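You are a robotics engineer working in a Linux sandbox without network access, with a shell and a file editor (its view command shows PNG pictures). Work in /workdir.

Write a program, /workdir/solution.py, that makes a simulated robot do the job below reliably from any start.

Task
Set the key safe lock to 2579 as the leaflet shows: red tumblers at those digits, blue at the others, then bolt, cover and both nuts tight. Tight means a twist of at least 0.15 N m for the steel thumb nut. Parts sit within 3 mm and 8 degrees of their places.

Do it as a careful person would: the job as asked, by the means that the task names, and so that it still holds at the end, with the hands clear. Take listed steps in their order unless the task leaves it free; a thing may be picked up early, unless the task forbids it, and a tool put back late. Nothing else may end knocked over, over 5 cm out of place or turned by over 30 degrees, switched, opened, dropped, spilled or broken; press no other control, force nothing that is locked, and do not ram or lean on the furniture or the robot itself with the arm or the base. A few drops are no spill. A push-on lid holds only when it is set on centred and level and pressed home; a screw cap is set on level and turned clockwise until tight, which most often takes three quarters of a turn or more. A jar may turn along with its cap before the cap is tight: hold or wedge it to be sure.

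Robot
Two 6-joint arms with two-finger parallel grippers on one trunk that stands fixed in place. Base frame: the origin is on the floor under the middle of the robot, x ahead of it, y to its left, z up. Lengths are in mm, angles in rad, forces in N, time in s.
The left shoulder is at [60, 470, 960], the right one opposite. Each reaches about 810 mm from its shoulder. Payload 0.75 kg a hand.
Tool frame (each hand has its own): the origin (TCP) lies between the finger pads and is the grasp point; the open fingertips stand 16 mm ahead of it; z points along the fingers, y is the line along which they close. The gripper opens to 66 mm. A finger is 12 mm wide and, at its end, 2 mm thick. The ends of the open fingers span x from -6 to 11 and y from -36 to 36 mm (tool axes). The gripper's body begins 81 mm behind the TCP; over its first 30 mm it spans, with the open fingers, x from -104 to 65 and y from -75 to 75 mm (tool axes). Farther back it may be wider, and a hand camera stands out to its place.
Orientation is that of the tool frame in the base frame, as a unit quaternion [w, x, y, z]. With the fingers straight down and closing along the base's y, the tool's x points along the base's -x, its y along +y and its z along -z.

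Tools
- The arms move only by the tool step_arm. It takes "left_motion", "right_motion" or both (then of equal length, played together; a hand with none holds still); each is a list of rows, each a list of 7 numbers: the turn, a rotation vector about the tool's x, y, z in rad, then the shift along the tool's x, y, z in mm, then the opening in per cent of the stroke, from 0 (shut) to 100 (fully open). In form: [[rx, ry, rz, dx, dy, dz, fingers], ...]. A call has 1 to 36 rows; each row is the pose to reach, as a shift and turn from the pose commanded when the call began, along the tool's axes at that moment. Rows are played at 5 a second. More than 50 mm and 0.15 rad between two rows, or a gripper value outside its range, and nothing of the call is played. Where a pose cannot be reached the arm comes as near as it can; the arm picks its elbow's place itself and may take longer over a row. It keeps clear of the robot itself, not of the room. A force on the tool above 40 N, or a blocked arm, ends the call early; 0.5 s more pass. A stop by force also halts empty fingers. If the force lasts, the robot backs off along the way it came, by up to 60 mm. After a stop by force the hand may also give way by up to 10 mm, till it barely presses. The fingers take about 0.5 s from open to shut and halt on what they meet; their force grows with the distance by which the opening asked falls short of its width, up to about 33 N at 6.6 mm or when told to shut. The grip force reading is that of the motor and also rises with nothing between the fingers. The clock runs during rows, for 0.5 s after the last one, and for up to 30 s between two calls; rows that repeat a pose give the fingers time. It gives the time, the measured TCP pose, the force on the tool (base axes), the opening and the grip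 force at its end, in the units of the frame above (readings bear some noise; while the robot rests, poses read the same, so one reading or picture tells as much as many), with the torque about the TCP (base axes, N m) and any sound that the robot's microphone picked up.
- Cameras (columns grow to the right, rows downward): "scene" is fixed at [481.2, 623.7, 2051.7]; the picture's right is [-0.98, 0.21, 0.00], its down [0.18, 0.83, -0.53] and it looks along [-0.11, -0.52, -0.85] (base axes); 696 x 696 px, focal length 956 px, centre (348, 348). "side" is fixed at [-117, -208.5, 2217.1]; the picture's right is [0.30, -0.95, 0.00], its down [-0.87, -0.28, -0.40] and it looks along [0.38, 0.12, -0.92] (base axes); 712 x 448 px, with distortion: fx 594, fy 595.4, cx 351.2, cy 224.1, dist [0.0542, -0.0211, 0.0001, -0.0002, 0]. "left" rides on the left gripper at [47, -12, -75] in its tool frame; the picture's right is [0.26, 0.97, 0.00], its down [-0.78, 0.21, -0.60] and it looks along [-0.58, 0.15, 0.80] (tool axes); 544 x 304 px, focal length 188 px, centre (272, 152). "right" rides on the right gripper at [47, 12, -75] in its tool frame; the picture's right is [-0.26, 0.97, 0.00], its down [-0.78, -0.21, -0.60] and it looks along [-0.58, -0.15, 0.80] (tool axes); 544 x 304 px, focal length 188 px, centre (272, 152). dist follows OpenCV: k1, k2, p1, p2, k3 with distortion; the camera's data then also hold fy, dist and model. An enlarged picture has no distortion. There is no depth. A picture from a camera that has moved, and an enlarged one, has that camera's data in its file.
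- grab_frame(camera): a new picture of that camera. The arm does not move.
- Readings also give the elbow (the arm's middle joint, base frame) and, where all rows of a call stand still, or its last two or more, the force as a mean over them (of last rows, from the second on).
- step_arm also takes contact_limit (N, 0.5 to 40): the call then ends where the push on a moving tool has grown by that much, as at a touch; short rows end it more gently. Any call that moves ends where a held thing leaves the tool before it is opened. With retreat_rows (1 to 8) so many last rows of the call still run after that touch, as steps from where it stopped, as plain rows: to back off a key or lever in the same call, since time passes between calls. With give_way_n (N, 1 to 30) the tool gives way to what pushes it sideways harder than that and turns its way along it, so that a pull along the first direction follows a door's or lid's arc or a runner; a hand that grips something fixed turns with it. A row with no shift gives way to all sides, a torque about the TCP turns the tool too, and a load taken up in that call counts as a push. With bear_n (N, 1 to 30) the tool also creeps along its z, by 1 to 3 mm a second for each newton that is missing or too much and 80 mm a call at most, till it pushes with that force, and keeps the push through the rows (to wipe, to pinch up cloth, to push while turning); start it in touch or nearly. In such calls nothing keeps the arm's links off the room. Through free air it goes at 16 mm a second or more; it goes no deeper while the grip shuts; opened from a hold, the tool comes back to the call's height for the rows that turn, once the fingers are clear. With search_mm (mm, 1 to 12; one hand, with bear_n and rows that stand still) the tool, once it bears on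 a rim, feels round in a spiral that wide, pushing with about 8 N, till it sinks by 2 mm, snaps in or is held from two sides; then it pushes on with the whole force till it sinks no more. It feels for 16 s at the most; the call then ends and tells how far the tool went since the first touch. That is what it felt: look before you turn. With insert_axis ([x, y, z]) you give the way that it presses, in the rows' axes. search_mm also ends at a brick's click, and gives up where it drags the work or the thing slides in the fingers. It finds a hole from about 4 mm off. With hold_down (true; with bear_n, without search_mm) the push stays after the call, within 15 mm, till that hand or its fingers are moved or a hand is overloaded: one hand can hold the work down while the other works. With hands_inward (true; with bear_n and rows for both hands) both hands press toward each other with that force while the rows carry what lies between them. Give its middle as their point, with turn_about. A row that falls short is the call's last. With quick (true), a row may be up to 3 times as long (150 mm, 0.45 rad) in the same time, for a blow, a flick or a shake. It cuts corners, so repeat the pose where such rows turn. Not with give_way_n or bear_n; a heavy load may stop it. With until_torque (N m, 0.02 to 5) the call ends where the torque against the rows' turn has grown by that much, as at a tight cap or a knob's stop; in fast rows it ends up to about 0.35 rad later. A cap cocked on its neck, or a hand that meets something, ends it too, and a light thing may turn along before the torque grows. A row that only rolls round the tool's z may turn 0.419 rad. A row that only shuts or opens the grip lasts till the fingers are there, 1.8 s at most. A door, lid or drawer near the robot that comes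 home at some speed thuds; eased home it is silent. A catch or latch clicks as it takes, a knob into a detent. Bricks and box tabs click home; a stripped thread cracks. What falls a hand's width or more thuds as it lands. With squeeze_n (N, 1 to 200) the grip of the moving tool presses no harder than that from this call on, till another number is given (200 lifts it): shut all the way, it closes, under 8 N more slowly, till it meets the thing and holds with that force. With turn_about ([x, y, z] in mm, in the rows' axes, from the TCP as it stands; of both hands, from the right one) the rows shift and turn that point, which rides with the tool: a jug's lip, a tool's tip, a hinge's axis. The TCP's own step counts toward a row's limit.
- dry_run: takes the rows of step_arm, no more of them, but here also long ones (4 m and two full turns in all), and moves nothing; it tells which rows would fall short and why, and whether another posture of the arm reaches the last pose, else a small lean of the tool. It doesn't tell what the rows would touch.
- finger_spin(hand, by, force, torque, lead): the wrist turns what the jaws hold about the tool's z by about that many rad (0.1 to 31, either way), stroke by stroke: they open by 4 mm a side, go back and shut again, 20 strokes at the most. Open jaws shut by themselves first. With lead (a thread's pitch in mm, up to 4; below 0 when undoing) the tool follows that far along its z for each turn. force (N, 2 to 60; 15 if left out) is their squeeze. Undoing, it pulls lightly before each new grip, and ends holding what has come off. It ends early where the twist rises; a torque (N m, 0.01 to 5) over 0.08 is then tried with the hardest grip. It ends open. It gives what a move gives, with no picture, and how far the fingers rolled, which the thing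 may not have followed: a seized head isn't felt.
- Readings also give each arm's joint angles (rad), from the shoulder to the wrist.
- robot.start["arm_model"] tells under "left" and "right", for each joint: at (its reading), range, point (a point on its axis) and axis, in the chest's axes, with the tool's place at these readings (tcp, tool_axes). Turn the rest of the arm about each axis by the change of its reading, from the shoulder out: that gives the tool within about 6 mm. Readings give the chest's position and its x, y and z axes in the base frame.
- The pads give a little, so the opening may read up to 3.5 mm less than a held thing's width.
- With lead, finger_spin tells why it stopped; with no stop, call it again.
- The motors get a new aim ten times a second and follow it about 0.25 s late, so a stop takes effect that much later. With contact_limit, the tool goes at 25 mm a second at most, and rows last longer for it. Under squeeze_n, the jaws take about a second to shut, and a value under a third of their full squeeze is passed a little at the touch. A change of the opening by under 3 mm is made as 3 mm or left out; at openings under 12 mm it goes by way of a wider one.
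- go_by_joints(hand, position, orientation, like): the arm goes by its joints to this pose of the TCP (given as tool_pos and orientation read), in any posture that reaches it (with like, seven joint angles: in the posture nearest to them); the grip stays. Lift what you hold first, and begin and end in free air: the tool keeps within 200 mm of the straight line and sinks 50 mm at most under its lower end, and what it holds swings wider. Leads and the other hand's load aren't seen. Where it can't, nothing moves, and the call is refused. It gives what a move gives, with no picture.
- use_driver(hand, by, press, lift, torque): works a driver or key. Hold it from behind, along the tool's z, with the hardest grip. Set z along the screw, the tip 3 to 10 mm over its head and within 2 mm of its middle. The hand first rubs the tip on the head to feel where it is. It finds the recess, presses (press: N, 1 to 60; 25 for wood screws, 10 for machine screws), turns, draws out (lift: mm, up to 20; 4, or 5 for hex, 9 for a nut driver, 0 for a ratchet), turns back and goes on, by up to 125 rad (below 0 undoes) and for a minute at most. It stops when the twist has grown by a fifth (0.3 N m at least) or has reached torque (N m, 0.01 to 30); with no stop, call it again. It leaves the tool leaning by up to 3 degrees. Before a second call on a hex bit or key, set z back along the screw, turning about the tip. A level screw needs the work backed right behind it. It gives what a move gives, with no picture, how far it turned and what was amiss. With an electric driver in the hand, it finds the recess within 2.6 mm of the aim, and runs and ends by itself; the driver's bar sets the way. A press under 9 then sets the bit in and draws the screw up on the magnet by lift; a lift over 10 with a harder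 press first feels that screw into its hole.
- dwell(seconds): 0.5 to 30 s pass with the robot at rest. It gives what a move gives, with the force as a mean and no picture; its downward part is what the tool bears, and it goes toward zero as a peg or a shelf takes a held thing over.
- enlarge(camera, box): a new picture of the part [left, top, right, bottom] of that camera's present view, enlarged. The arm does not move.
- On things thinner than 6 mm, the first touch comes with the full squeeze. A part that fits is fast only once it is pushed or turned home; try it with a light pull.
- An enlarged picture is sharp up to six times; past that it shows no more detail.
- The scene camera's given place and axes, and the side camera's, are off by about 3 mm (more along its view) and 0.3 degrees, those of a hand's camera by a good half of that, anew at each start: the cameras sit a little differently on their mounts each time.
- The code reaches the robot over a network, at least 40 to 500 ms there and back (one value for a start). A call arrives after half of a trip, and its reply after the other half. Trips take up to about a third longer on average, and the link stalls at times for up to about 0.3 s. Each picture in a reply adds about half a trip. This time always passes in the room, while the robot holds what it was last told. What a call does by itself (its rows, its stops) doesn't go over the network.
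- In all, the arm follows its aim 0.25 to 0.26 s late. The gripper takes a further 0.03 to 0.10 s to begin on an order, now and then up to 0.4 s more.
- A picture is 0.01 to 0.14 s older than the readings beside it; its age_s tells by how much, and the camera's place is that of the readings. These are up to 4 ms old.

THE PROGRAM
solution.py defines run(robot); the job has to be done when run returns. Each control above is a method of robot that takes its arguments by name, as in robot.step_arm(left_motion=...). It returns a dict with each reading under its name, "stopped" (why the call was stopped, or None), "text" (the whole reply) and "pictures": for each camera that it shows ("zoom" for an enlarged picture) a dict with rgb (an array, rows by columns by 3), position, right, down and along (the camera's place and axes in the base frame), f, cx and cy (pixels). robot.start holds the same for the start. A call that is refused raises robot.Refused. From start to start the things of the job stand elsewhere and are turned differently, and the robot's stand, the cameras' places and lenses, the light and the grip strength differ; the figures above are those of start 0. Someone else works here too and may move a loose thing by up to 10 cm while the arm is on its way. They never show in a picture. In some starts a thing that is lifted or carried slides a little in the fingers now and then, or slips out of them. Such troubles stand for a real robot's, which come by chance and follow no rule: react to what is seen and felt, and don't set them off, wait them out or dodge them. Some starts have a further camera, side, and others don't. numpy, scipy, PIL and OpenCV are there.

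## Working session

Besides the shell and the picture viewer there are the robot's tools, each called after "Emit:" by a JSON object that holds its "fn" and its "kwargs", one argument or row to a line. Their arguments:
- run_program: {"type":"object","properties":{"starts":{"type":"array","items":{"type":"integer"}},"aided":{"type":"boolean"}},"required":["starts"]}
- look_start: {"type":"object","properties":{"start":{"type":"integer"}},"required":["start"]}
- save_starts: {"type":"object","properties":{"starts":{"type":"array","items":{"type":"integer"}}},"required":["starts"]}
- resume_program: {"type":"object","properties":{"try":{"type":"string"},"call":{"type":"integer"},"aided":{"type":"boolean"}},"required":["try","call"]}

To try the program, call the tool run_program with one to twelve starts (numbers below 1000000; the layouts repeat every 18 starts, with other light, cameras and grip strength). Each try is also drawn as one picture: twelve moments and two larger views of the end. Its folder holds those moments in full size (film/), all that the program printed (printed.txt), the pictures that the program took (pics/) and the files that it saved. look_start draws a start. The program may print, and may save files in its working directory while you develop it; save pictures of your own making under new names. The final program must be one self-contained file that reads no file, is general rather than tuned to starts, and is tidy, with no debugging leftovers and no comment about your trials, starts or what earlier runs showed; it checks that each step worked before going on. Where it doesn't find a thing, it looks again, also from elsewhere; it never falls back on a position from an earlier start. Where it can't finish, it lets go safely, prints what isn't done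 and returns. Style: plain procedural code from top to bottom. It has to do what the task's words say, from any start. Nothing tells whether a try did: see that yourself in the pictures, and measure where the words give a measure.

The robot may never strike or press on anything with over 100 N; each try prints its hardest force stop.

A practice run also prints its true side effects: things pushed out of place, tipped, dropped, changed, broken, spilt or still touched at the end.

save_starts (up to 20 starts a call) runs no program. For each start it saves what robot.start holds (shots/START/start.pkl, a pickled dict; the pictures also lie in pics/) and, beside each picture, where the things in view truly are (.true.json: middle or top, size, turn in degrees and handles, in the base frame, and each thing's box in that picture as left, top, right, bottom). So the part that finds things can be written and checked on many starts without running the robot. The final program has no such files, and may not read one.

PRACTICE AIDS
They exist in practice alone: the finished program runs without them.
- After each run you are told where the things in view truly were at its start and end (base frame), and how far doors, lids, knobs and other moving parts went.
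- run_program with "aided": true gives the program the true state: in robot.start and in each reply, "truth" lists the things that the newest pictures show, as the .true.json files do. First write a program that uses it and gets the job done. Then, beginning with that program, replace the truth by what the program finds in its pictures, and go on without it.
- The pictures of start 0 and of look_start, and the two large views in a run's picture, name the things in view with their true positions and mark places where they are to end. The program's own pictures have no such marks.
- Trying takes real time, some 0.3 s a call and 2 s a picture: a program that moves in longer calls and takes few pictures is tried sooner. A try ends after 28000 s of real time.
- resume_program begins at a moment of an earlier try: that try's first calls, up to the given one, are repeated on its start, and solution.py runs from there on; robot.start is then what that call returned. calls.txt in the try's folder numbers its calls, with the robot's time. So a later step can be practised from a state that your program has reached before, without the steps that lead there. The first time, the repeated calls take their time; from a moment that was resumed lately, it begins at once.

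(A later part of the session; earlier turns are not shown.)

View /workdir/v/m0.png

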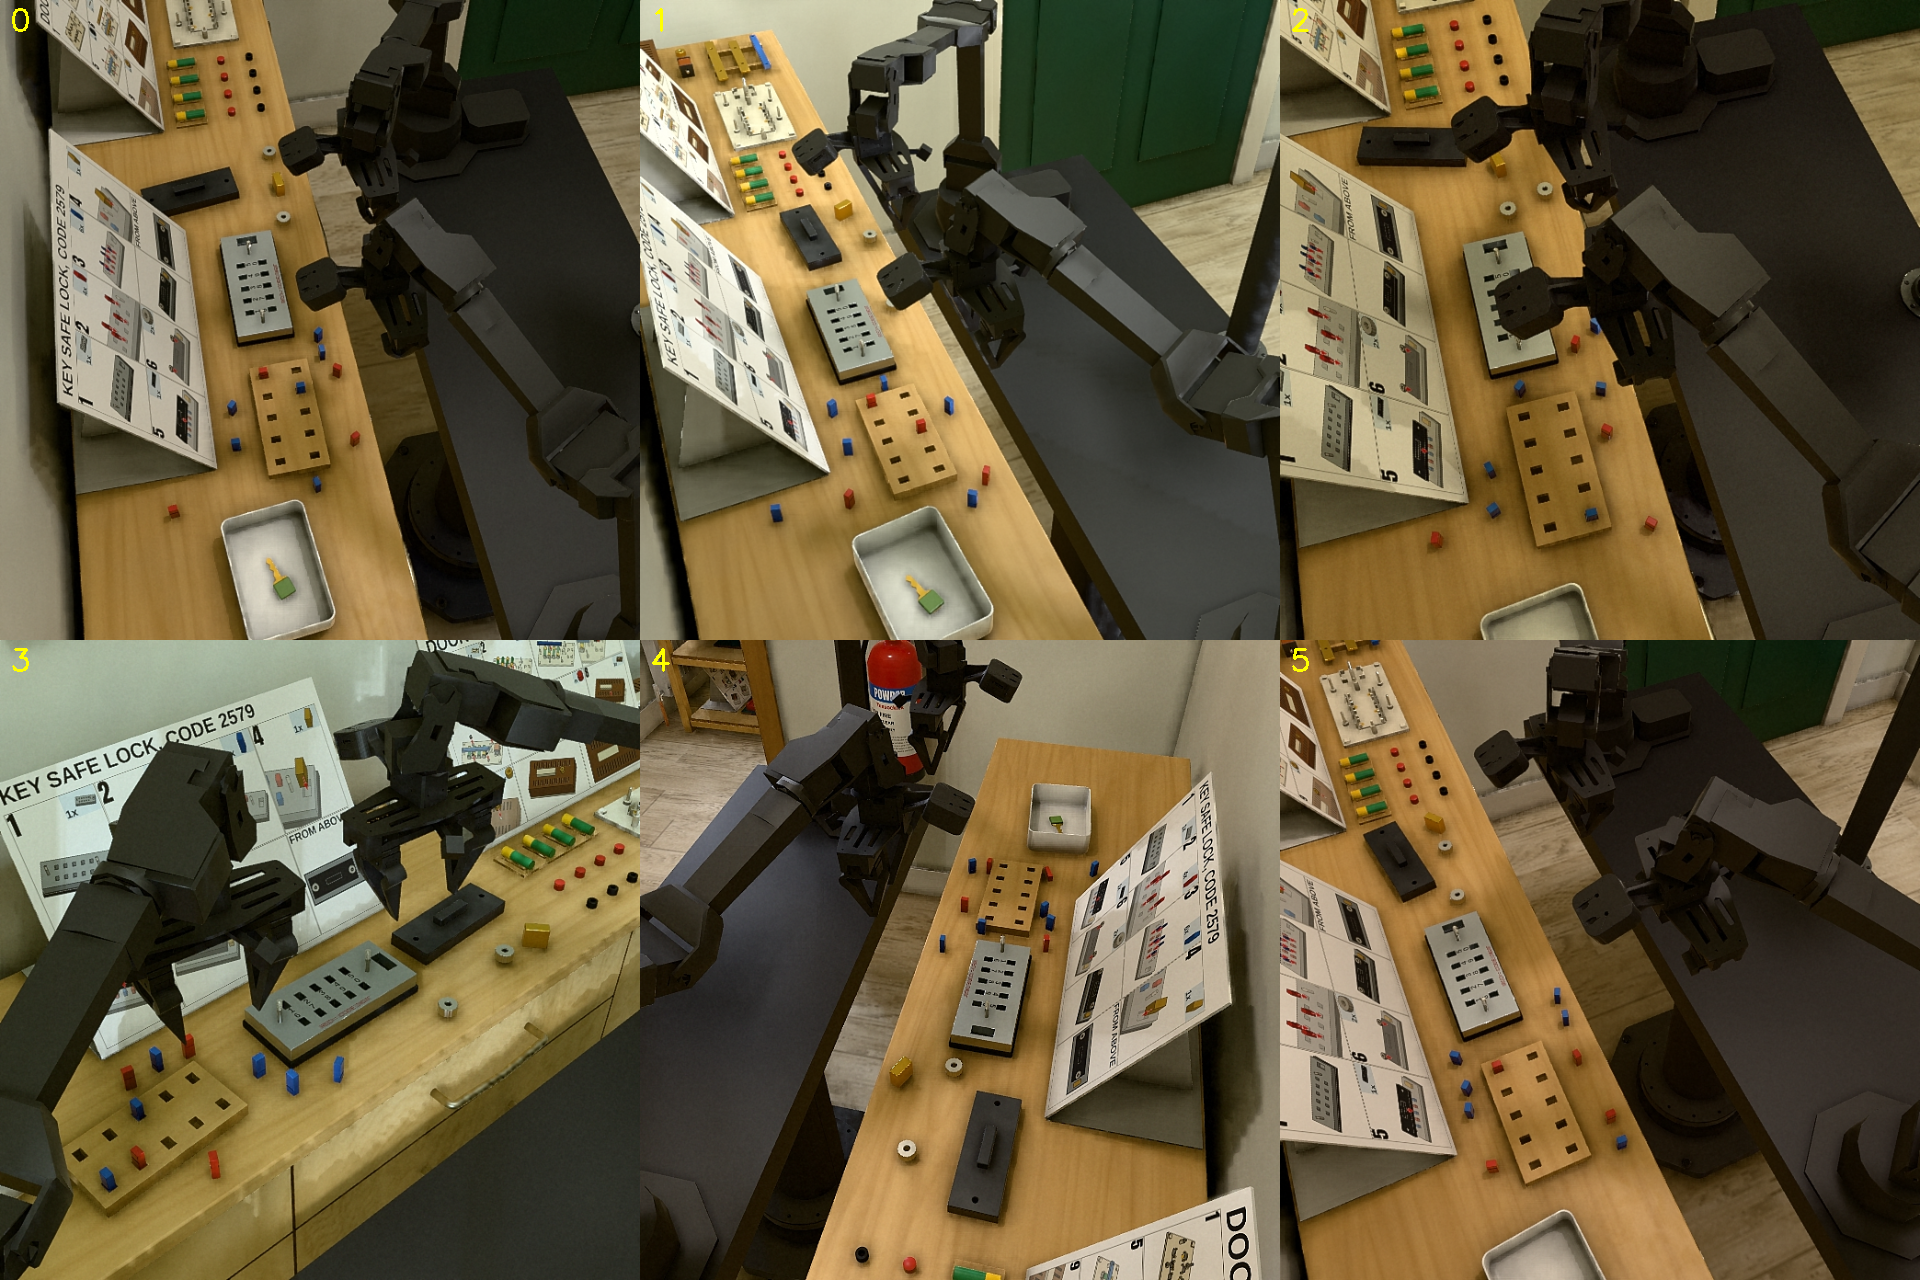

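View /workdir/v/m1.png

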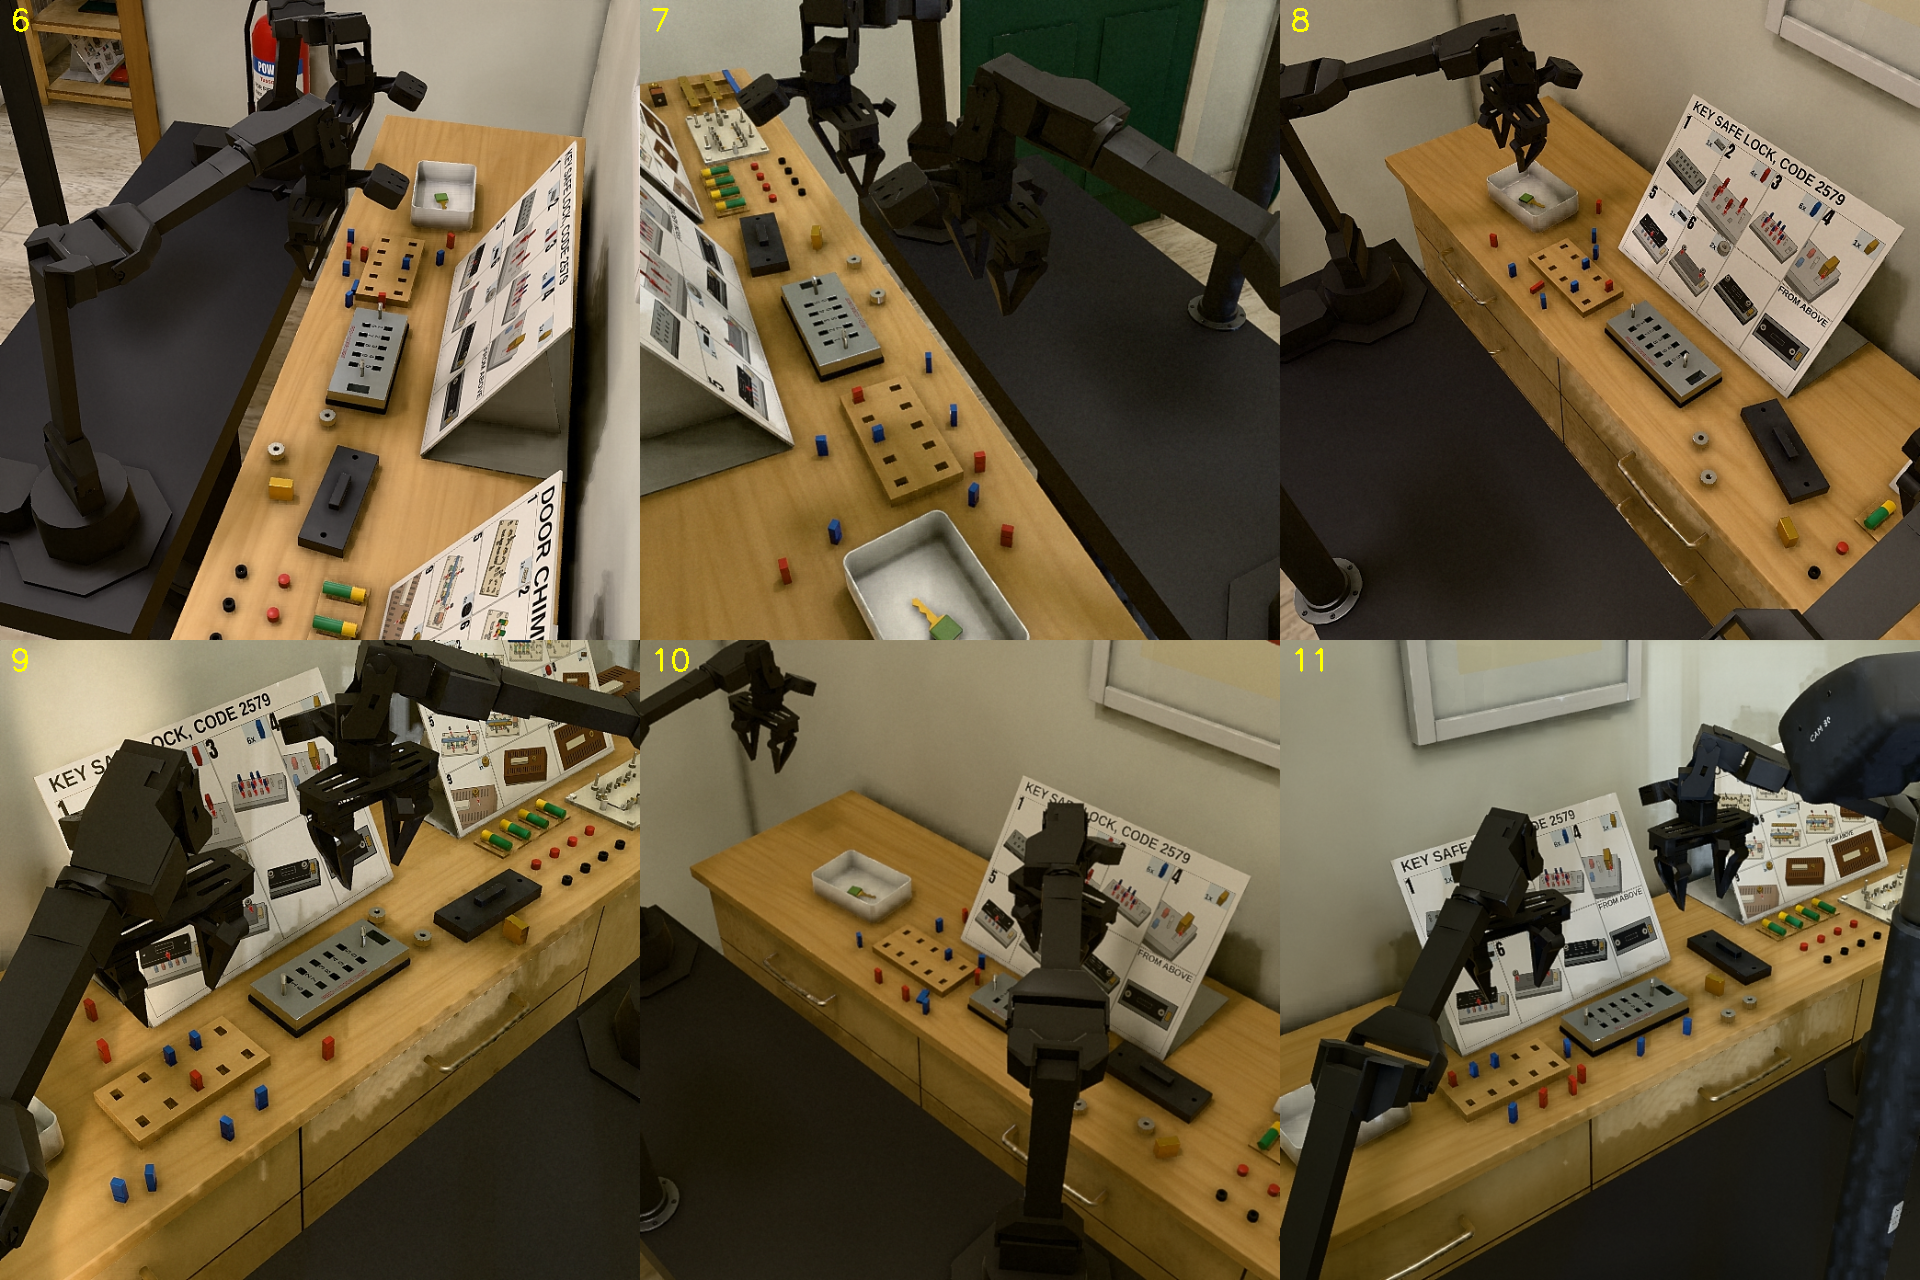

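View /workdir/v/m2.png

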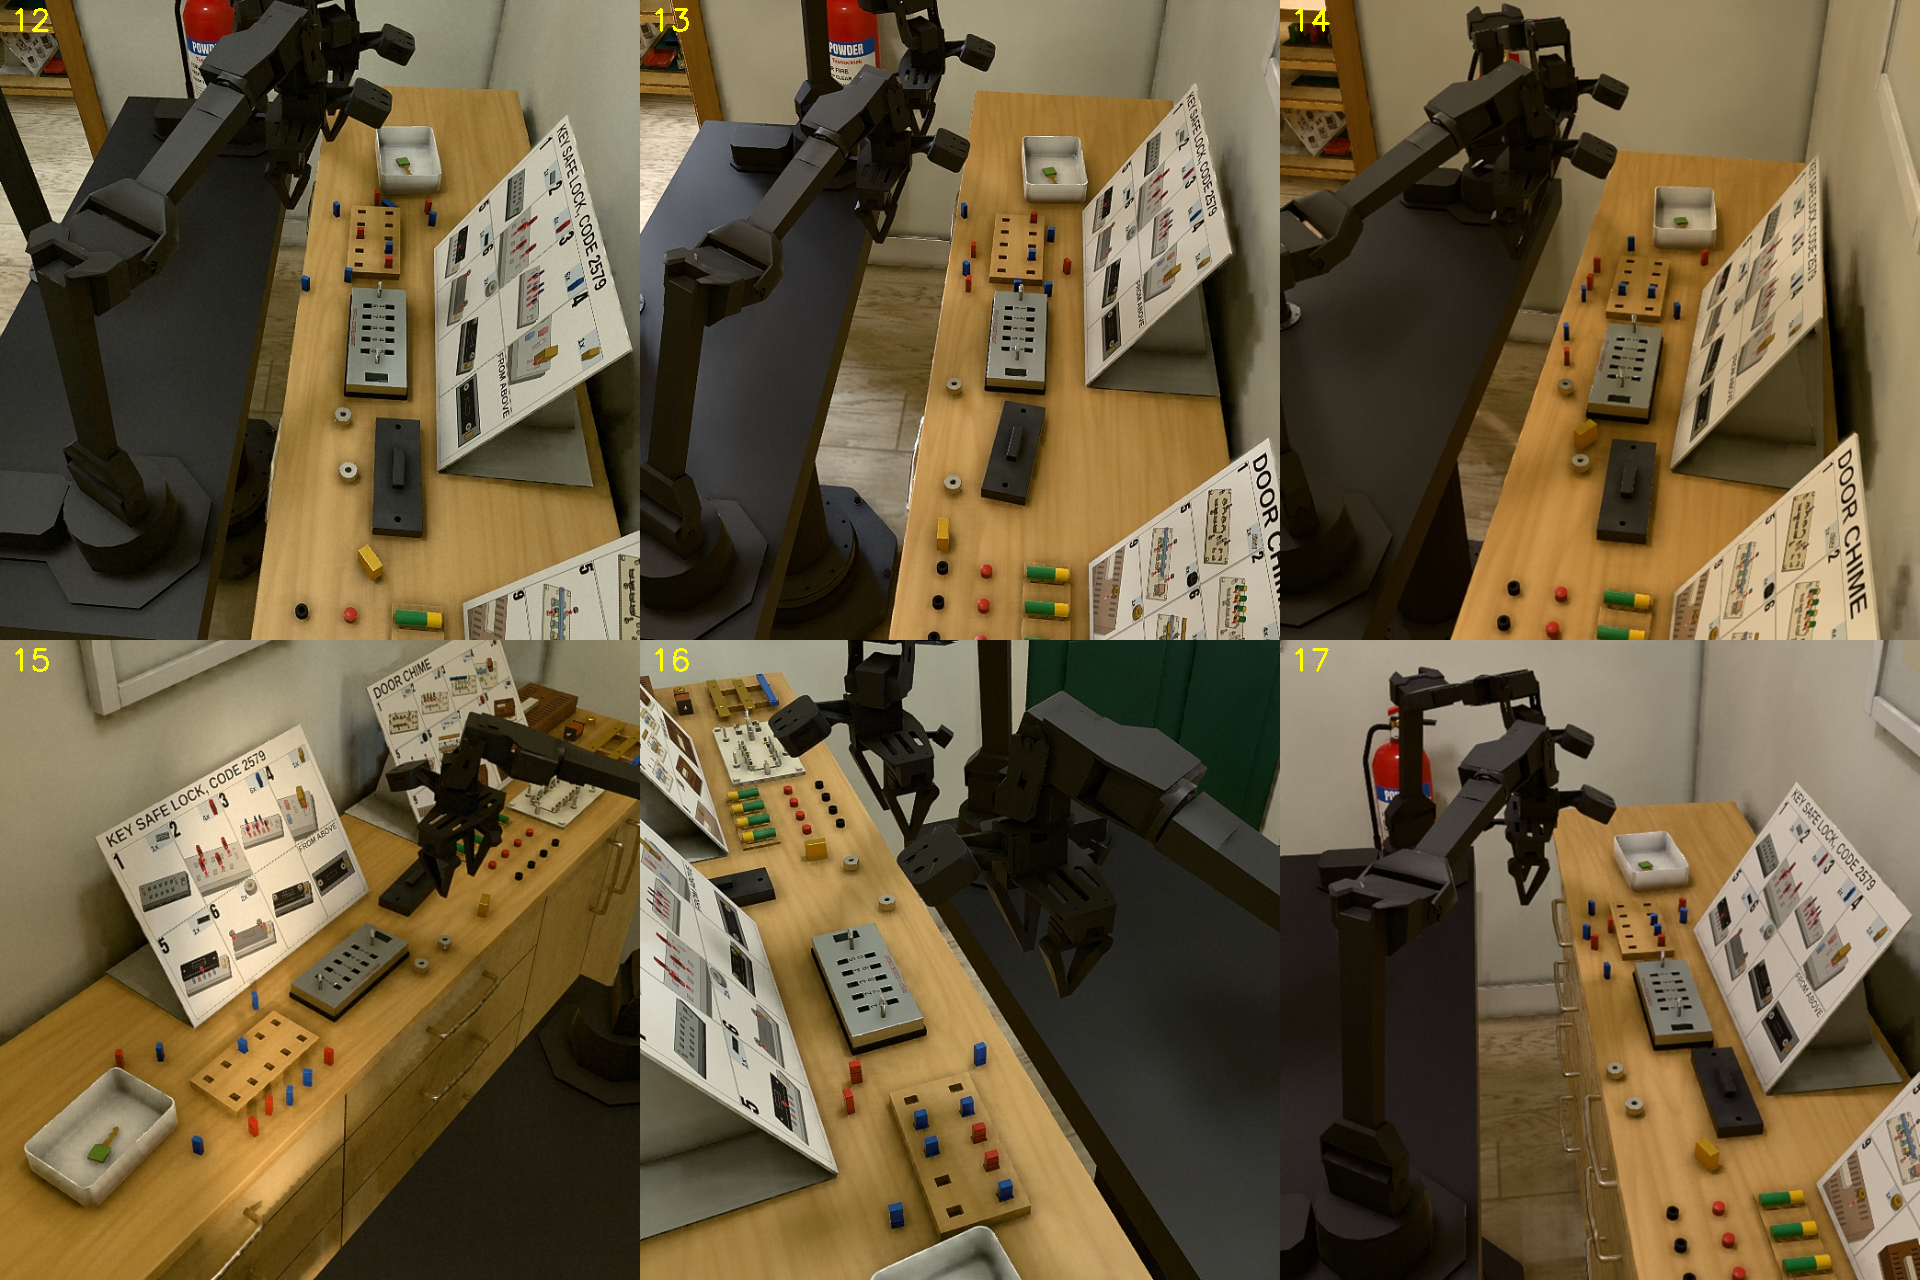

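```bash
cd /workdir; cat > tools_truth.py <<'E'
import json,glob,sys
def truth(s):
    out=[]
    for f in glob.glob(f'shots/{s}/pics/*.true.json'):
        for t in json.load(open(f))['things']:
            if not any(o['name']==t['name'] and o['centre']==t['centre'] for o in out): out.append(t)
    return sorted(out,key=lambda t:t['name'])
if __name__=='__main__':
  for s in range(18):
    T=truth(s)
    print(s,len(T),' '.join(f"{''.join(w[0] for w in t['name'].split())}({t['centre'][0]:.0f},{t['centre'][1]:.0f},{t['centre'][2]:.0f};{t['yaw']:.0f}{' T%d'%t['tilt'] if t['tilt'] else ''})" for t in T))
E
python3 tools_truth.py
```

```text
0 16 blc(499,-355,920;-173) bt(346,-40,919;130) bt(347,-10,919;3) bt(395,191,919;-167) bt(489,54,919;137) bt(389,46,925;-90) bt(493,111,919;87) blb(352,-342,919;6) ksd(423,-146,934;-90) rt(588,189,919;96) rt(329,135,919;-61) rt(437,12,925;-90) rt(331,24,919;-128) stn(356,-272,912;11) stn(354,-418,912;-100) tb(413,80,912;-90)
1 16 blc(369,-445,920;-85) bt(439,-53,919;-64) bt(359,-68,919;0) bt(316,157,919;-126) bt(549,87,919;-103) bt(288,3,919;-153) bt(438,20,919;-111) blb(297,-489,919;-67) ksd(373,-196,934;-90) rt(460,100,919;131) rt(339,30,925;-90) rt(387,-38,925;-90) rt(287,131,919;142) stn(292,-228,912;114) stn(274,-407,912;-175) tb(363,30,912;-90)
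2 16 blc(452,-386,920;-16) bt(384,26,919;131) bt(274,-34,919;43) bt(339,198,925;-90) bt(439,116,919;-165) bt(289,51,919;64) bt(444,163,919;-68) blb(342,-320,919;-169) ksd(373,-96,934;-90) rt(511,179,919;162) rt(296,106,919;-134) rt(304,-15,919;-36) rt(277,223,919;-135) stn(343,-240,912;-106) stn(287,-260,912;6) tb(363,130,912;-90)
3 16 blc(390,-307,920;-86) bt(347,28,919;0) bt(289,-31,919;-149) bt(318,223,925;-85) bt(424,105,919;96) bt(306,16,919;92) bt(371,159,925;-85) blb(298,-363,919;133) ksd(373,-96,934;-90) rt(420,141,919;171) rt(274,136,919;-116) rt(418,69,919;177) rt(320,189,925;-85) stn(283,-190,912;-100) stn(304,-312,912;-2) tb(347,157,912;-85)
4 16 blc(459,-289,920;-91) bt(486,122,919;-111) bt(329,39,919;3) bt(336,237,919;-57) bt(544,275,919;-38) bt(381,90,919;85) bt(472,151,919;141) blb(331,-203,919;-25) ksd(423,-46,934;-90) rt(467,254,911;24 T90) rt(485,74,919;12) rt(344,135,919;-90) rt(365,243,919;-4) stn(395,-178,912;19) stn(366,-306,912;118) tb(413,180,912;-90)
5 16 blc(513,-252,920;99) bt(533,123,919;53) bt(374,90,919;-25) bt(380,316,919;-94) bt(539,200,919;154) bt(377,127,919;166) bt(533,170,919;135) blb(437,-304,919;38) ksd(473,4,934;-90) rt(535,279,919;75) rt(378,280,919;-89) rt(487,162,925;-90) rt(385,188,919;7) stn(436,-249,912;146) stn(448,-142,912;80) tb(463,230,912;-90)
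6 16 blc(390,-404,920;-95) bt(291,55,919;88) bt(314,-22,919;-24) bt(278,146,919;-83) bt(438,122,919;140) bt(314,20,911;-1 T90) bt(387,80,925;-90) blb(314,-411,919;96) ksd(373,-146,934;-90) rt(449,174,919;-124) rt(284,104,919;4) rt(365,-11,919;98) rt(312,100,919;75) stn(341,-273,912;-13) stn(289,-348,912;173) tb(363,80,912;-90)
7 16 blc(404,-391,920;-97) bt(448,61,919;70) bt(283,-12,919;157) bt(324,197,919;-55) bt(471,176,919;135) bt(294,85,919;158) bt(387,80,925;-90) blb(324,-363,919;-21) ksd(373,-146,934;-90) rt(528,197,919;173) rt(298,161,919;74) rt(387,12,925;-90) rt(317,257,919;-130) stn(289,-180,912;-33) stn(291,-277,912;-44) tb(363,80,912;-90)
8 16 blc(398,-235,920;-108) bt(449,290,919;141) bt(282,207,919;-21) bt(279,302,919;-92) bt(425,251,919;-54) bt(339,196,925;-90) bt(387,230,925;-90) blb(308,-327,919;158) rt(506,352,919;-53) rt(295,247,911;99 T90) rt(387,162,925;-90) rt(293,389,919;31) rg(300,-473,910;-90) stn(314,-153,912;-133) stn(280,-206,912;-65) tb(363,230,912;-90)
9 16 blc(336,-453,920;-91) bt(387,-4,925;-90) bt(281,-10,919;-6) bt(285,160,919;-59) bt(277,130,919;51) bt(274,41,919;103) bt(387,30,925;-90) blb(274,-429,919;-95) ksd(373,-196,934;-90) rt(516,51,919;98) rt(339,30,925;-90) rt(286,-109,919;179) rt(450,74,919;-90) stn(422,-325,912;5) stn(348,-333,912;39) tb(363,30,912;-90)
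10 16 blc(403,-410,920;-90) bt(387,-4,925;-90) bt(279,-60,919;109) bt(316,143,919;155) bt(442,72,919;-96) bt(299,-32,909;20 T90) bt(420,-50,919;-147) blb(309,-491,919;53) ksd(373,-196,934;-90) ksl(544,-184,1038;-90) rt(493,58,919;155) rt(277,-15,919;-5) rt(387,-71,919;127) rt(276,49,919;180) stn(287,-359,912;-73) stn(324,-448,912;91)
11 16 blc(407,-450,920;177) bt(358,-75,919;-107) bt(292,-251,919;118) bt(286,63,919;-154) bt(387,64,925;-90) bt(295,-163,919;-155) bt(387,30,925;-90) blb(350,-364,919;-80) ksd(373,-196,934;-90) rt(387,98,925;-90) rt(285,-32,919;84) rt(297,-57,919;-91) rt(287,14,919;-151) stn(279,-325,912;-145) stn(285,-378,912;-126) tb(363,30,912;-90)
12 16 blc(403,-410,920;-90) bt(387,-4,925;-90) bt(323,-63,919;-100) bt(294,102,919;-147) bt(387,135,909;10 T90) bt(257,-87,919;64) bt(462,88,919;-107) blb(372,-526,919;-142) ksd(373,-196,934;-90) rt(456,121,919;-156) rt(339,30,925;-90) rt(387,-38,925;-90) rt(364,141,919;-169) stn(330,-329,912;-125) stn(341,-412,912;-38) tb(363,30,912;-90)
13 16 blc(478,-301,920;82) bt(487,96,925;-90) bt(381,61,919;-132) bt(364,219,919;-150) bt(516,23,919;-80) bt(467,24,919;-82) bt(518,165,919;-93) blb(397,-442,919;2) ksd(473,-96,934;-90) rt(487,198,925;-90) rt(388,24,919;175) rt(546,83,919;39) rt(389,111,919;180) stn(386,-194,912;-8) stn(401,-364,912;-43) tb(463,130,912;-90)
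14 16 blc(455,-369,920;-88) bt(437,46,925;-90) bt(319,-67,919;-163) bt(327,38,919;-166) bt(382,208,919;-64) bt(389,46,925;-90) bt(481,14,919;25) blb(387,-287,919;144) ksd(423,-146,934;-90) rt(514,181,919;-48) rt(332,74,919;-10) rt(331,-127,919;14) rt(335,129,919;-92) stn(341,-189,912;75) stn(389,-336,912;-154) tb(413,80,912;-90)
15 16 blc(473,-545,920;-85) bt(491,-154,919;56) bt(336,-88,919;-61) bt(372,83,919;105) bt(523,4,919;35) bt(335,-49,919;-148) bt(437,-70,925;-90) blb(348,-561,919;21) ksd(423,-296,934;-90) ksl(623,-275,1038;-90) rt(557,47,919;38) rt(345,-20,919;28) rt(338,-136,919;-84) rt(338,19,919;79) stn(348,-375,912;131) stn(351,-446,912;-47)
16 16 blc(511,-403,920;-179) bt(381,77,925;-92) bt(290,9,919;-83) bt(337,180,925;-92) bt(435,163,919;-97) bt(333,78,925;-92) bt(383,110,925;-92) blb(356,-458,919;-94) ksd(373,-146,934;-90) rt(439,20,919;-177) rt(335,112,925;-92) rt(422,-15,919;84) rt(336,146,925;-92) stn(297,-299,912;-122) stn(316,-411,912;-161) tb(359,111,912;-92)
17 16 blc(508,-342,920;-89) bt(487,46,925;-90) bt(389,-51,919;-164) bt(387,150,919;-154) bt(543,102,919;-128) bt(370,70,919;44) bt(487,80,925;-90) blb(456,-457,919;25) ksd(473,-146,934;-90) rt(548,139,919;-149) rt(380,36,919;62) rt(487,12,925;-90) rt(412,88,919;-178) stn(369,-286,912;71) stn(383,-358,912;11) tb(463,80,912;-90)
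```

```bash
cd /workdir; cat > solution.py <<'E'
import numpy as np
def proj(p,X):
    d=np.array(X,float)-p['position']
    return np.array([p['cx']+p['f']*(d@p['right'])/(d@p['along']),p['cy']+p['f']*(d@p['down'])/(d@p['along'])])
def run(robot):
    p=robot.start['pictures']['scene']
    boxes=[[350,100,500,250],[450,130,600,280],[530,190,680,340],[350,200,500,350],[440,260,590,410],[340,320,490,470],[430,400,630,600],[220,210,400,390]]
    for b in boxes:
        r=robot.enlarge(camera='scene',box=b)
        z=r['pictures']['zoom']
        print(r['text'],{k:(v.shape if k=='rgb' else v) for k,v in z.items()},list(r.keys()))
    r=robot.enlarge(camera='left',box=[200,100,300,200])
    z=r['pictures']['zoom']
    print(r['text'],{k:(v.shape if k=='rgb' else v) for k,v in z.items()},list(r.keys()))
    r=robot.enlarge(camera='left',box=[172,52,372,152])
    z=r['pictures']['zoom']
    print(r['text'],{k:(v.shape if k=='rgb' else v) for k,v in z.items()},list(r.keys()))
    r=robot.enlarge(camera='left',box=[0,0,544,304])
    z=r['pictures']['zoom']
    print(r['text'],{k:(v.shape if k=='rgb' else v) for k,v in z.items()},list(r.keys()))
    r=robot.step_arm(left_motion=[[0,0,0,0,0,-10,50]])
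    print(r['text'],list(r.keys()),list(r['pictures'].keys()))
    r=robot.dwell(seconds=0.5)
    print(r['text'],list(r.keys()),list(r['pictures'].keys()))
    r=robot.dry_run(left_motion=[[0,0,0,0,0,-10,50],[0,0,0,-900,0,-10,50]])
    print(r)
    r=robot.grab_frame(camera='left')
    print(r['text'],list(r.keys()),list(r['pictures'].keys()))
    print([a for a in dir(robot) if not a.startswith('_')])
E
```

```text
(no output)
```

Emit:
{"fn": "run_program", "kwargs": {
  "starts": [8],
  "aided": true
}}

```text
start 8: the program ran to its end; ended at 12 s after 15 calls; force stops 0; side effects: none; picture: runs/002_start8/film.png
truly, at the start (base frame, mm): blue tumbler middle [449.0, 290.0, 919.0], turned 141.0 degrees; red tumbler middle [506.0, 352.0, 919.0], turned -53.0 degrees; blue tumbler middle [282.0, 207.0, 919.0], turned -21.0 degrees; blue tumbler middle [279.0, 302.0, 919.0], turned -92.0 degrees; red tumbler middle [295.0, 247.0, 911.0], turned 99.0 degrees; blue tumbler middle [425.0, 251.0, 919.0], turned -54.0 degrees; red tumbler middle [387.0, 162.0, 925.0], turned -90.0 degrees; blue tumbler middle [339.0, 196.0, 925.0], turned -90.0 degrees; red tumbler middle [293.0, 389.0, 919.0], turned 31.0 degrees; blue tumbler middle [387.0, 230.0, 925.0], turned -90.0 degrees; brass latch bolt middle [308.0, -327.0, 919.0], turned 158.0 degrees; black lock cover middle [398.0, -235.0, 920.0], turned -108.0 degrees; steel thumb nut middle [314.0, -153.0, 912.0], turned -133.0 degrees; steel thumb nut middle [280.0, -206.0, 912.0], turned -65.0 degrees; tumbler block middle [363.0, 230.0, 912.0], turned -90.0 degrees; rubber grommet middle [300.0, -473.0, 910.0], turned -90.0 degrees
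truly, at the end (base frame, mm): blue tumbler middle [449.0, 290.0, 919.0], turned 141.0 degrees; red tumbler middle [506.0, 352.0, 919.0], turned -53.0 degrees; blue tumbler middle [282.0, 207.0, 919.0], turned -21.0 degrees; blue tumbler middle [279.0, 302.0, 919.0], turned -92.0 degrees; red tumbler middle [295.0, 247.0, 911.0], turned 99.0 degrees; blue tumbler middle [425.0, 251.0, 919.0], turned -54.0 degrees; red tumbler middle [387.0, 162.0, 925.0], turned -90.0 degrees; blue tumbler middle [339.0, 196.0, 925.0], turned -90.0 degrees; red tumbler middle [293.0, 389.0, 919.0], turned 31.0 degrees; blue tumbler middle [387.0, 230.0, 925.0], turned -90.0 degrees; brass latch bolt middle [308.0, -327.0, 919.0], turned 158.0 degrees; black lock cover middle [398.0, -235.0, 920.0], turned -108.0 degrees; steel thumb nut middle [314.0, -153.0, 912.0], turned -133.0 degrees; steel thumb nut middle [280.0, -206.0, 912.0], turned -65.0 degrees; rubber grommet middle [300.0, -473.0, 910.0], turned -90.0 degrees; tumbler block middle [363.0, 230.0, 912.0], turned -90.0 degrees
is at the shoulder); short by 716.0 mm and 0.0 rad; no clear posture reaches the last pose from here)', 'truth': [{'name': 'blue tumbler', 'centre': [449.0, 290.0, 919.0], 'size': [8.0, 12.0, 28.0], 'yaw': 141.0, 'tilt': 0, 'foot_top_z': [905.0, 933.0]}, {'name': 'red tumbler', 'centre': [506.0, 352.0, 919.0], 'size': [8.0, 12.0, 28.0], 'yaw': -53.0, 'tilt': 0, 'foot_top_z': [905.0, 933.0]}, {'name': 'blue tumbler', 'centre': [282.0, 207.0, 919.0], 'size': [8.0, 12.0, 28.0], 'yaw': -21.0, 'tilt': 0, 'foot_top_z': [905.0, 933.0]}, {'name': 'blue tumbler', 'centre': [279.0, 302.0, 919.0], 'size': [8.0, 12.0, 28.0], 'yaw': -92.0, 'tilt': 0, 'foot_top_z': [905.0, 933.0]}, {'name': 'red tumbler', 'centre':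 [295.0, 247.0, 911.0], 'size': [8.0, 12.0, 28.0], 'yaw': 99.0, 'tilt': 90, 'foot_top_z': [905.0, 917.0]}, {'name': 'blue tumbler', 'centre': [425.0, 251.0, 919.0], 'size': [8.0, 12.0, 28.0], 'yaw': -54.0, 'tilt': 0, 'foot_top_z': [905.0, 933.0]}, {'name': 'red tumbler', 'centre': [387.0, 162.0, 925.0], 'size': [8.0, 12.0, 28.0], 'yaw': -90.0, 'tilt': 0, 'foot_top_z': [911.0, 939.0]}, {'name': 'blue tumbler', 'centre': [339.0, 196.0, 925.0], 'size': [8.0, 12.0, 28.0], 'yaw': -90.0, 'tilt': 0, 'foot_top_z': [911.0, 939.0]}, {'name': 'red tumbler', 'centre': [293.0, 389.0, 919.0], 'size': [8.0, 12.0, 28.0], 'yaw': 31.0, 'tilt': 0, 'foot_top_z': [905.0, 933.0]}, {'name': 'blue tumbler', 'centre': [387.0, 230.0, 925.0], 'size': [8.0, 12.0, 28.0], 'yaw': -90.0, 'tilt': 0, 'foot_top_z': [911.0, 939.0]}, {'name': 'brass latch bolt', 'centre': [308.0, -327.0, 919.0], 'size': [14.0, 30.0, 28.0], 'yaw': 158.0, 'tilt': 0, 'foot_top_z': [905.0, 933.0]}, {'name': 'black lock cover', 'centre': [398.0, -235.0, 920.0], 'size': [154.0, 58.0, 30.0], 'yaw': -108.0, 'tilt': 0, 'foot_top_z': [905.0, 935.0]}, {'name': 'steel thumb nut', 'centre': [314.0, -153.0, 912.0], 'size': [23.0, 22.0, 15.0], 'yaw': -133.0, 'tilt': 0, 'foot_top_z': [905.0, 920.0]}, {'name': 'steel thumb nut', 'centre': [280.0, -206.0, 912.0], 'size': [23.0, 22.0, 15.0], 'yaw': -65.0, 'tilt': 0, 'foot_top_z': [905.0, 920.0]}, {'name': 'rubber grommet', 'centre': [300.0, -473.0, 910.0], 'size': [14.0, 14.0, 10.0], 'yaw': -90.0, 'tilt': 0, 'foot_top_z': [905.0, 915.0]}, {'name': 'tumbler block', 'centre': [363.0, 230.0, 912.0], 'size': [170.0, 86.0, 15.0], 'yaw': -90.0, 'tilt': 0, 'foot_top_z': [905.0, 920.0]}], 'pictures': {}}
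taken ['stopped', 'text', 'taken', 'truth', 'pictures'] ['left']
['Refused', 'start']
```

```bash
cd /workdir; ls runs/002_start8 runs/002_start8/*/; cut -c1-1200 runs/002_start8/printed.txt | grep -v truth; cat runs/002_start8/calls.txt
```

```text
runs/002_start8:
calls.txt
film
film.png
pics
printed.txt
solution.py

runs/002_start8/film/:
00_0s.png
01_0s.png
02_5s.png
03_5s.png
04_5s.png
05_5s.png
06_11s.png
07_11s.png
08_11s.png
09_11s.png
10_12s.png
11_12s.png

runs/002_start8/pics/:
000_left.json
000_left.png
000_right.json
000_right.png
000_scene.json
000_scene.png
000_side.json
000_side.png
001_zoom.json
001_zoom.png
002_zoom.json
002_zoom.png
003_zoom.json
003_zoom.png
004_zoom.json
004_zoom.png
005_zoom.json
005_zoom.png
006_zoom.json
006_zoom.png
007_zoom.json
007_zoom.png
008_zoom.json
008_zoom.png
010_zoom.json
010_zoom.png
011_zoom.json
011_zoom.png
012_zoom.json
012_zoom.png
017_left.json
017_left.png
time: 9.2
left_tool_pos: [323.0, 337.0, 1132.1]
left_orientation: [-0.003, 0.002, 1.0, 0.002]
left_wrist_force: [-7.2, 4.6, -9.8]
left_wrist_torque: [-0.23, -0.26, -0.07]
left_opening: 33.1
left_grasp_force: 0.1
left_joint angles: [0.469, -0.185, 0.0, 1.534, 0.0, 1.799, 0.464]
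left_elbow: [63.0, 468.0, 1266.0]
right_tool_pos: [300.8, -470.3, 1158.0]
right_orientation: [-0.005, -0.002, 1.0, -0.001]
right_wrist_force: [0.3, 0.4, 0.6]
right_wrist_torque: [-0.06, 0.02, 0.03]
right_opening: 65.9
right_grasp_force: 0.0
right_joint angles: [0.0, -0.335, 0.0, 1.585, -0.002, 1.901, -0.003]
right_elbow: [18.1, -470.1, 1262.9]
left joints allow a turn about the tool's z of: [3.491, -2.443]
chest position: [-0.1, -0.2, 960.0]
time: 10.7
left_tool_pos: [323.1, 336.9, 1132.5]
left_orientation: [-0.003, 0.002, 1.0, 0.002]
left_wrist_force: [-5.5, 4.5, -8.1]
left_mean force: [-6.74, 4.46, -9.2]
left_wrist_torque: [-0.23, -0.27, -0.07]
left_opening: 33.1
left_grasp_force: 0.0
left_joint angles: [0.469, -0.185, 0.0, 1.532, 0.0, 1.799, 0.464]
left_elbow: [63.0, 468.0, 1266.0]
right_tool_pos: [300.8, -470.3, 1158.0]
right_orientation: [-0.005, -0.002, 1.0, -0.001]
right_wrist_force: [0.4, -0.5, 0.7]
right_mean force: [0.48, -0.23, 0.63]
right_wrist_torque: [-0.04, 0.06, -0.01]
right_opening: 65.9
right_grasp_force: 0.1
right_joint angles: [0.0, -0.335, 0.0, 1.585, -0.002, 1.901, -0.003]
right_elbow: [18.1, -470.1, 1262.9]
chest position: [-0.1, -0.2, 960.0]
['Refused', 'start']
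1 0.3 s enlarge
2 1.0 s enlarge
3 1.8 s enlarge
4 2.5 s enlarge
5 3.1 s enlarge
6 3.8 s enlarge
7 4.6 s enlarge
8 5.2 s enlarge
9 5.9 s enlarge
10 6.5 s enlarge
11 7.3 s enlarge
12 9.2 s step_arm
13 10.7 s dwell
14 11.2 s dry_run
15 11.6 s grab_frame
```

```bash
cd /workdir; cd runs/002_start8/pics; for f in 0*_zoom.json; do echo $f; cat $f; echo; done; python3 -c "
from PIL import Image
import glob
for f in sorted(glob.glob('*zoom.png')): print(f,Image.open(f).size)
import numpy as np
ims=[np.array(Image.open(f'00{i}_zoom.png').convert('RGB').resize((640,640))) for i in (1,2,3,4,5,6)]
Image.fromarray(np.vstack([np.hstack(ims[:3]),np.hstack(ims[3:])])).save('/workdir/v/a.png')
"; grep -n "^time: 9.2" -A3 ../printed.txt | head; grep -n "^\[\|^'" ../printed.txt | cut -c1-300; grep -o "^.\{0,700\}" ../printed.txt | head -3
```

```text
001_zoom.json
{"position": [-129.7, -505.4, 1788.2], "right": [0.8034, -0.5954, 0.0], "down": [-0.4432, -0.598, -0.6679], "along": [0.3977, 0.5366, -0.7443], "f": 3534.0, "cx": -9.3, "cy": 1150.7, "age_s": 0.065}
002_zoom.json
{"position": [-129.7, -505.4, 1788.2], "right": [0.8034, -0.5954, 0.0], "down": [-0.4432, -0.598, -0.6679], "along": [0.3977, 0.5366, -0.7443], "f": 3534.0, "cx": -473.3, "cy": 1011.5, "age_s": 0.052}
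003_zoom.json
{"position": [-129.7, -505.4, 1788.2], "right": [0.8034, -0.5954, 0.0], "down": [-0.4432, -0.598, -0.6679], "along": [0.3977, 0.5366, -0.7443], "f": 3534.0, "cx": -844.5, "cy": 733.1, "age_s": 0.069}
004_zoom.json
{"position": [-129.7, -505.4, 1788.2], "right": [0.8034, -0.5954, 0.0], "down": [-0.4432, -0.598, -0.6679], "along": [0.3977, 0.5366, -0.7443], "f": 3534.0, "cx": -9.3, "cy": 686.7, "age_s": 0.076}
005_zoom.json
{"position": [-129.7, -505.4, 1788.2], "right": [0.8034, -0.5954, 0.0], "down": [-0.4432, -0.598, -0.6679], "along": [0.3977, 0.5366, -0.7443], "f": 3534.0, "cx": -426.9, "cy": 408.3, "age_s": 0.086}
006_zoom.json
{"position": [-129.7, -505.4, 1788.2], "right": [0.8034, -0.5954, 0.0], "down": [-0.4432, -0.598, -0.6679], "along": [0.3977, 0.5366, -0.7443], "f": 3534.0, "cx": 37.1, "cy": 129.9, "age_s": 0.039}
007_zoom.json
{"position": [-129.7, -505.4, 1788.2], "right": [0.8034, -0.5954, 0.0], "down": [-0.4432, -0.598, -0.6679], "along": [0.3977, 0.5366, -0.7443], "f": 2650.5, "cx": -285.4, "cy": -181.0, "age_s": 0.06}
008_zoom.json
{"position": [-129.7, -505.4, 1788.2], "right": [0.8034, -0.5954, 0.0], "down": [-0.4432, -0.598, -0.6679], "along": [0.3977, 0.5366, -0.7443], "f": 2945.0, "cx": 494.9, "cy": 533.6, "age_s": 0.09}
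010_zoom.json
{"position": [277.4, 324.3, 1198.7], "right": [-0.2553, 0.9668, 0.0055], "down": [0.7807, 0.2028, 0.591], "along": [0.5703, 0.1553, -0.8066], "f": 570.2, "cx": 338.9, "cy": 158.1, "age_s": 0.041}
011_zoom.json
{"position": [277.4, 324.4, 1198.7], "right": [-0.2554, 0.9668, 0.0055], "down": [0.7807, 0.2029, 0.5909], "along": [0.5703, 0.1553, -0.8066], "f": 510.2, "cx": 272.0, "cy": 288.0, "age_s": 0.044}
012_zoom.json
{"position": [277.3, 324.3, 1198.7], "right": [-0.2555, 0.9668, 0.0057], "down": [0.7805, 0.2027, 0.5914], "along": [0.5705, 0.1555, -0.8064], "f": 187.6, "cx": 272.0, "cy": 152.0, "age_s": 0.018}
001_zoom.png (696, 696)
002_zoom.png (696, 696)
003_zoom.png (696, 696)
004_zoom.png (696, 696)
005_zoom.png (696, 696)
006_zoom.png (696, 696)
007_zoom.png (696, 696)
008_zoom.png (696, 696)
010_zoom.png (544, 304)
011_zoom.png (544, 304)
012_zoom.png (544, 304)
12:time: 9.2
13-left_tool_pos: [323.0, 337.0, 1132.1]
14-left_orientation: [-0.003, 0.002, 1.0, 0.002]
15-left_wrist_force: [-7.2, 4.6, -9.8]
55:['Refused', 'start']
4.64 times; it has an f, cx and cy of its own {'position': array([-129.7, -505.4, 1788.2]), 'right': array([ 0.8034, -0.5954,  0.    ]), 'down': array([-0.4432, -0.598 , -0.6679]), 'along': array([ 0.3977,  0.5366, -0.7443]), 'f': 3534.0, 'cx': -9.3, 'cy': 1150.7, 'age_s': 0.065, 'rgb': (696, 696, 3)} ['stopped', 'text', '4.64 times; it has an f, cx and cy of its own', 'truth', 'pictures']
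4.64 times; it has an f, cx and cy of its own {'position': array([-129.7, -505.4, 1788.2]), 'right': array([ 0.8034, -0.5954,  0.    ]), 'down': array([-0.4432, -0.598 , -0.6679]), 'along': array([ 0.3977,  0.5366, -0.7443]), 'f': 3534.0, 'cx': -473.3, 'cy': 1011.5, 'age_s': 0.052, 'rgb': (696, 696, 3)} ['stopped', 'text', '4.64 times; it has an f, cx and cy of its own', 'truth', 'pictures']
4.64 times; it has an f, cx and cy of its own {'position': array([-129.7, -505.4, 1788.2]), 'right': array([ 0.8034, -0.5954,  0.    ]), 'down': array([-0.4432, -0.598 , -0.6679]), 'along': array([ 0.3977,  0.5366, -0.7443]), 'f': 3534.0, 'cx': -844.5, 'cy': 733.1, 'age_s': 0.069, 'rgb': (696, 696, 3)} ['stopped', 'text', '4.64 times; it has an f, cx and cy of its own', 'truth', 'pictures']
```

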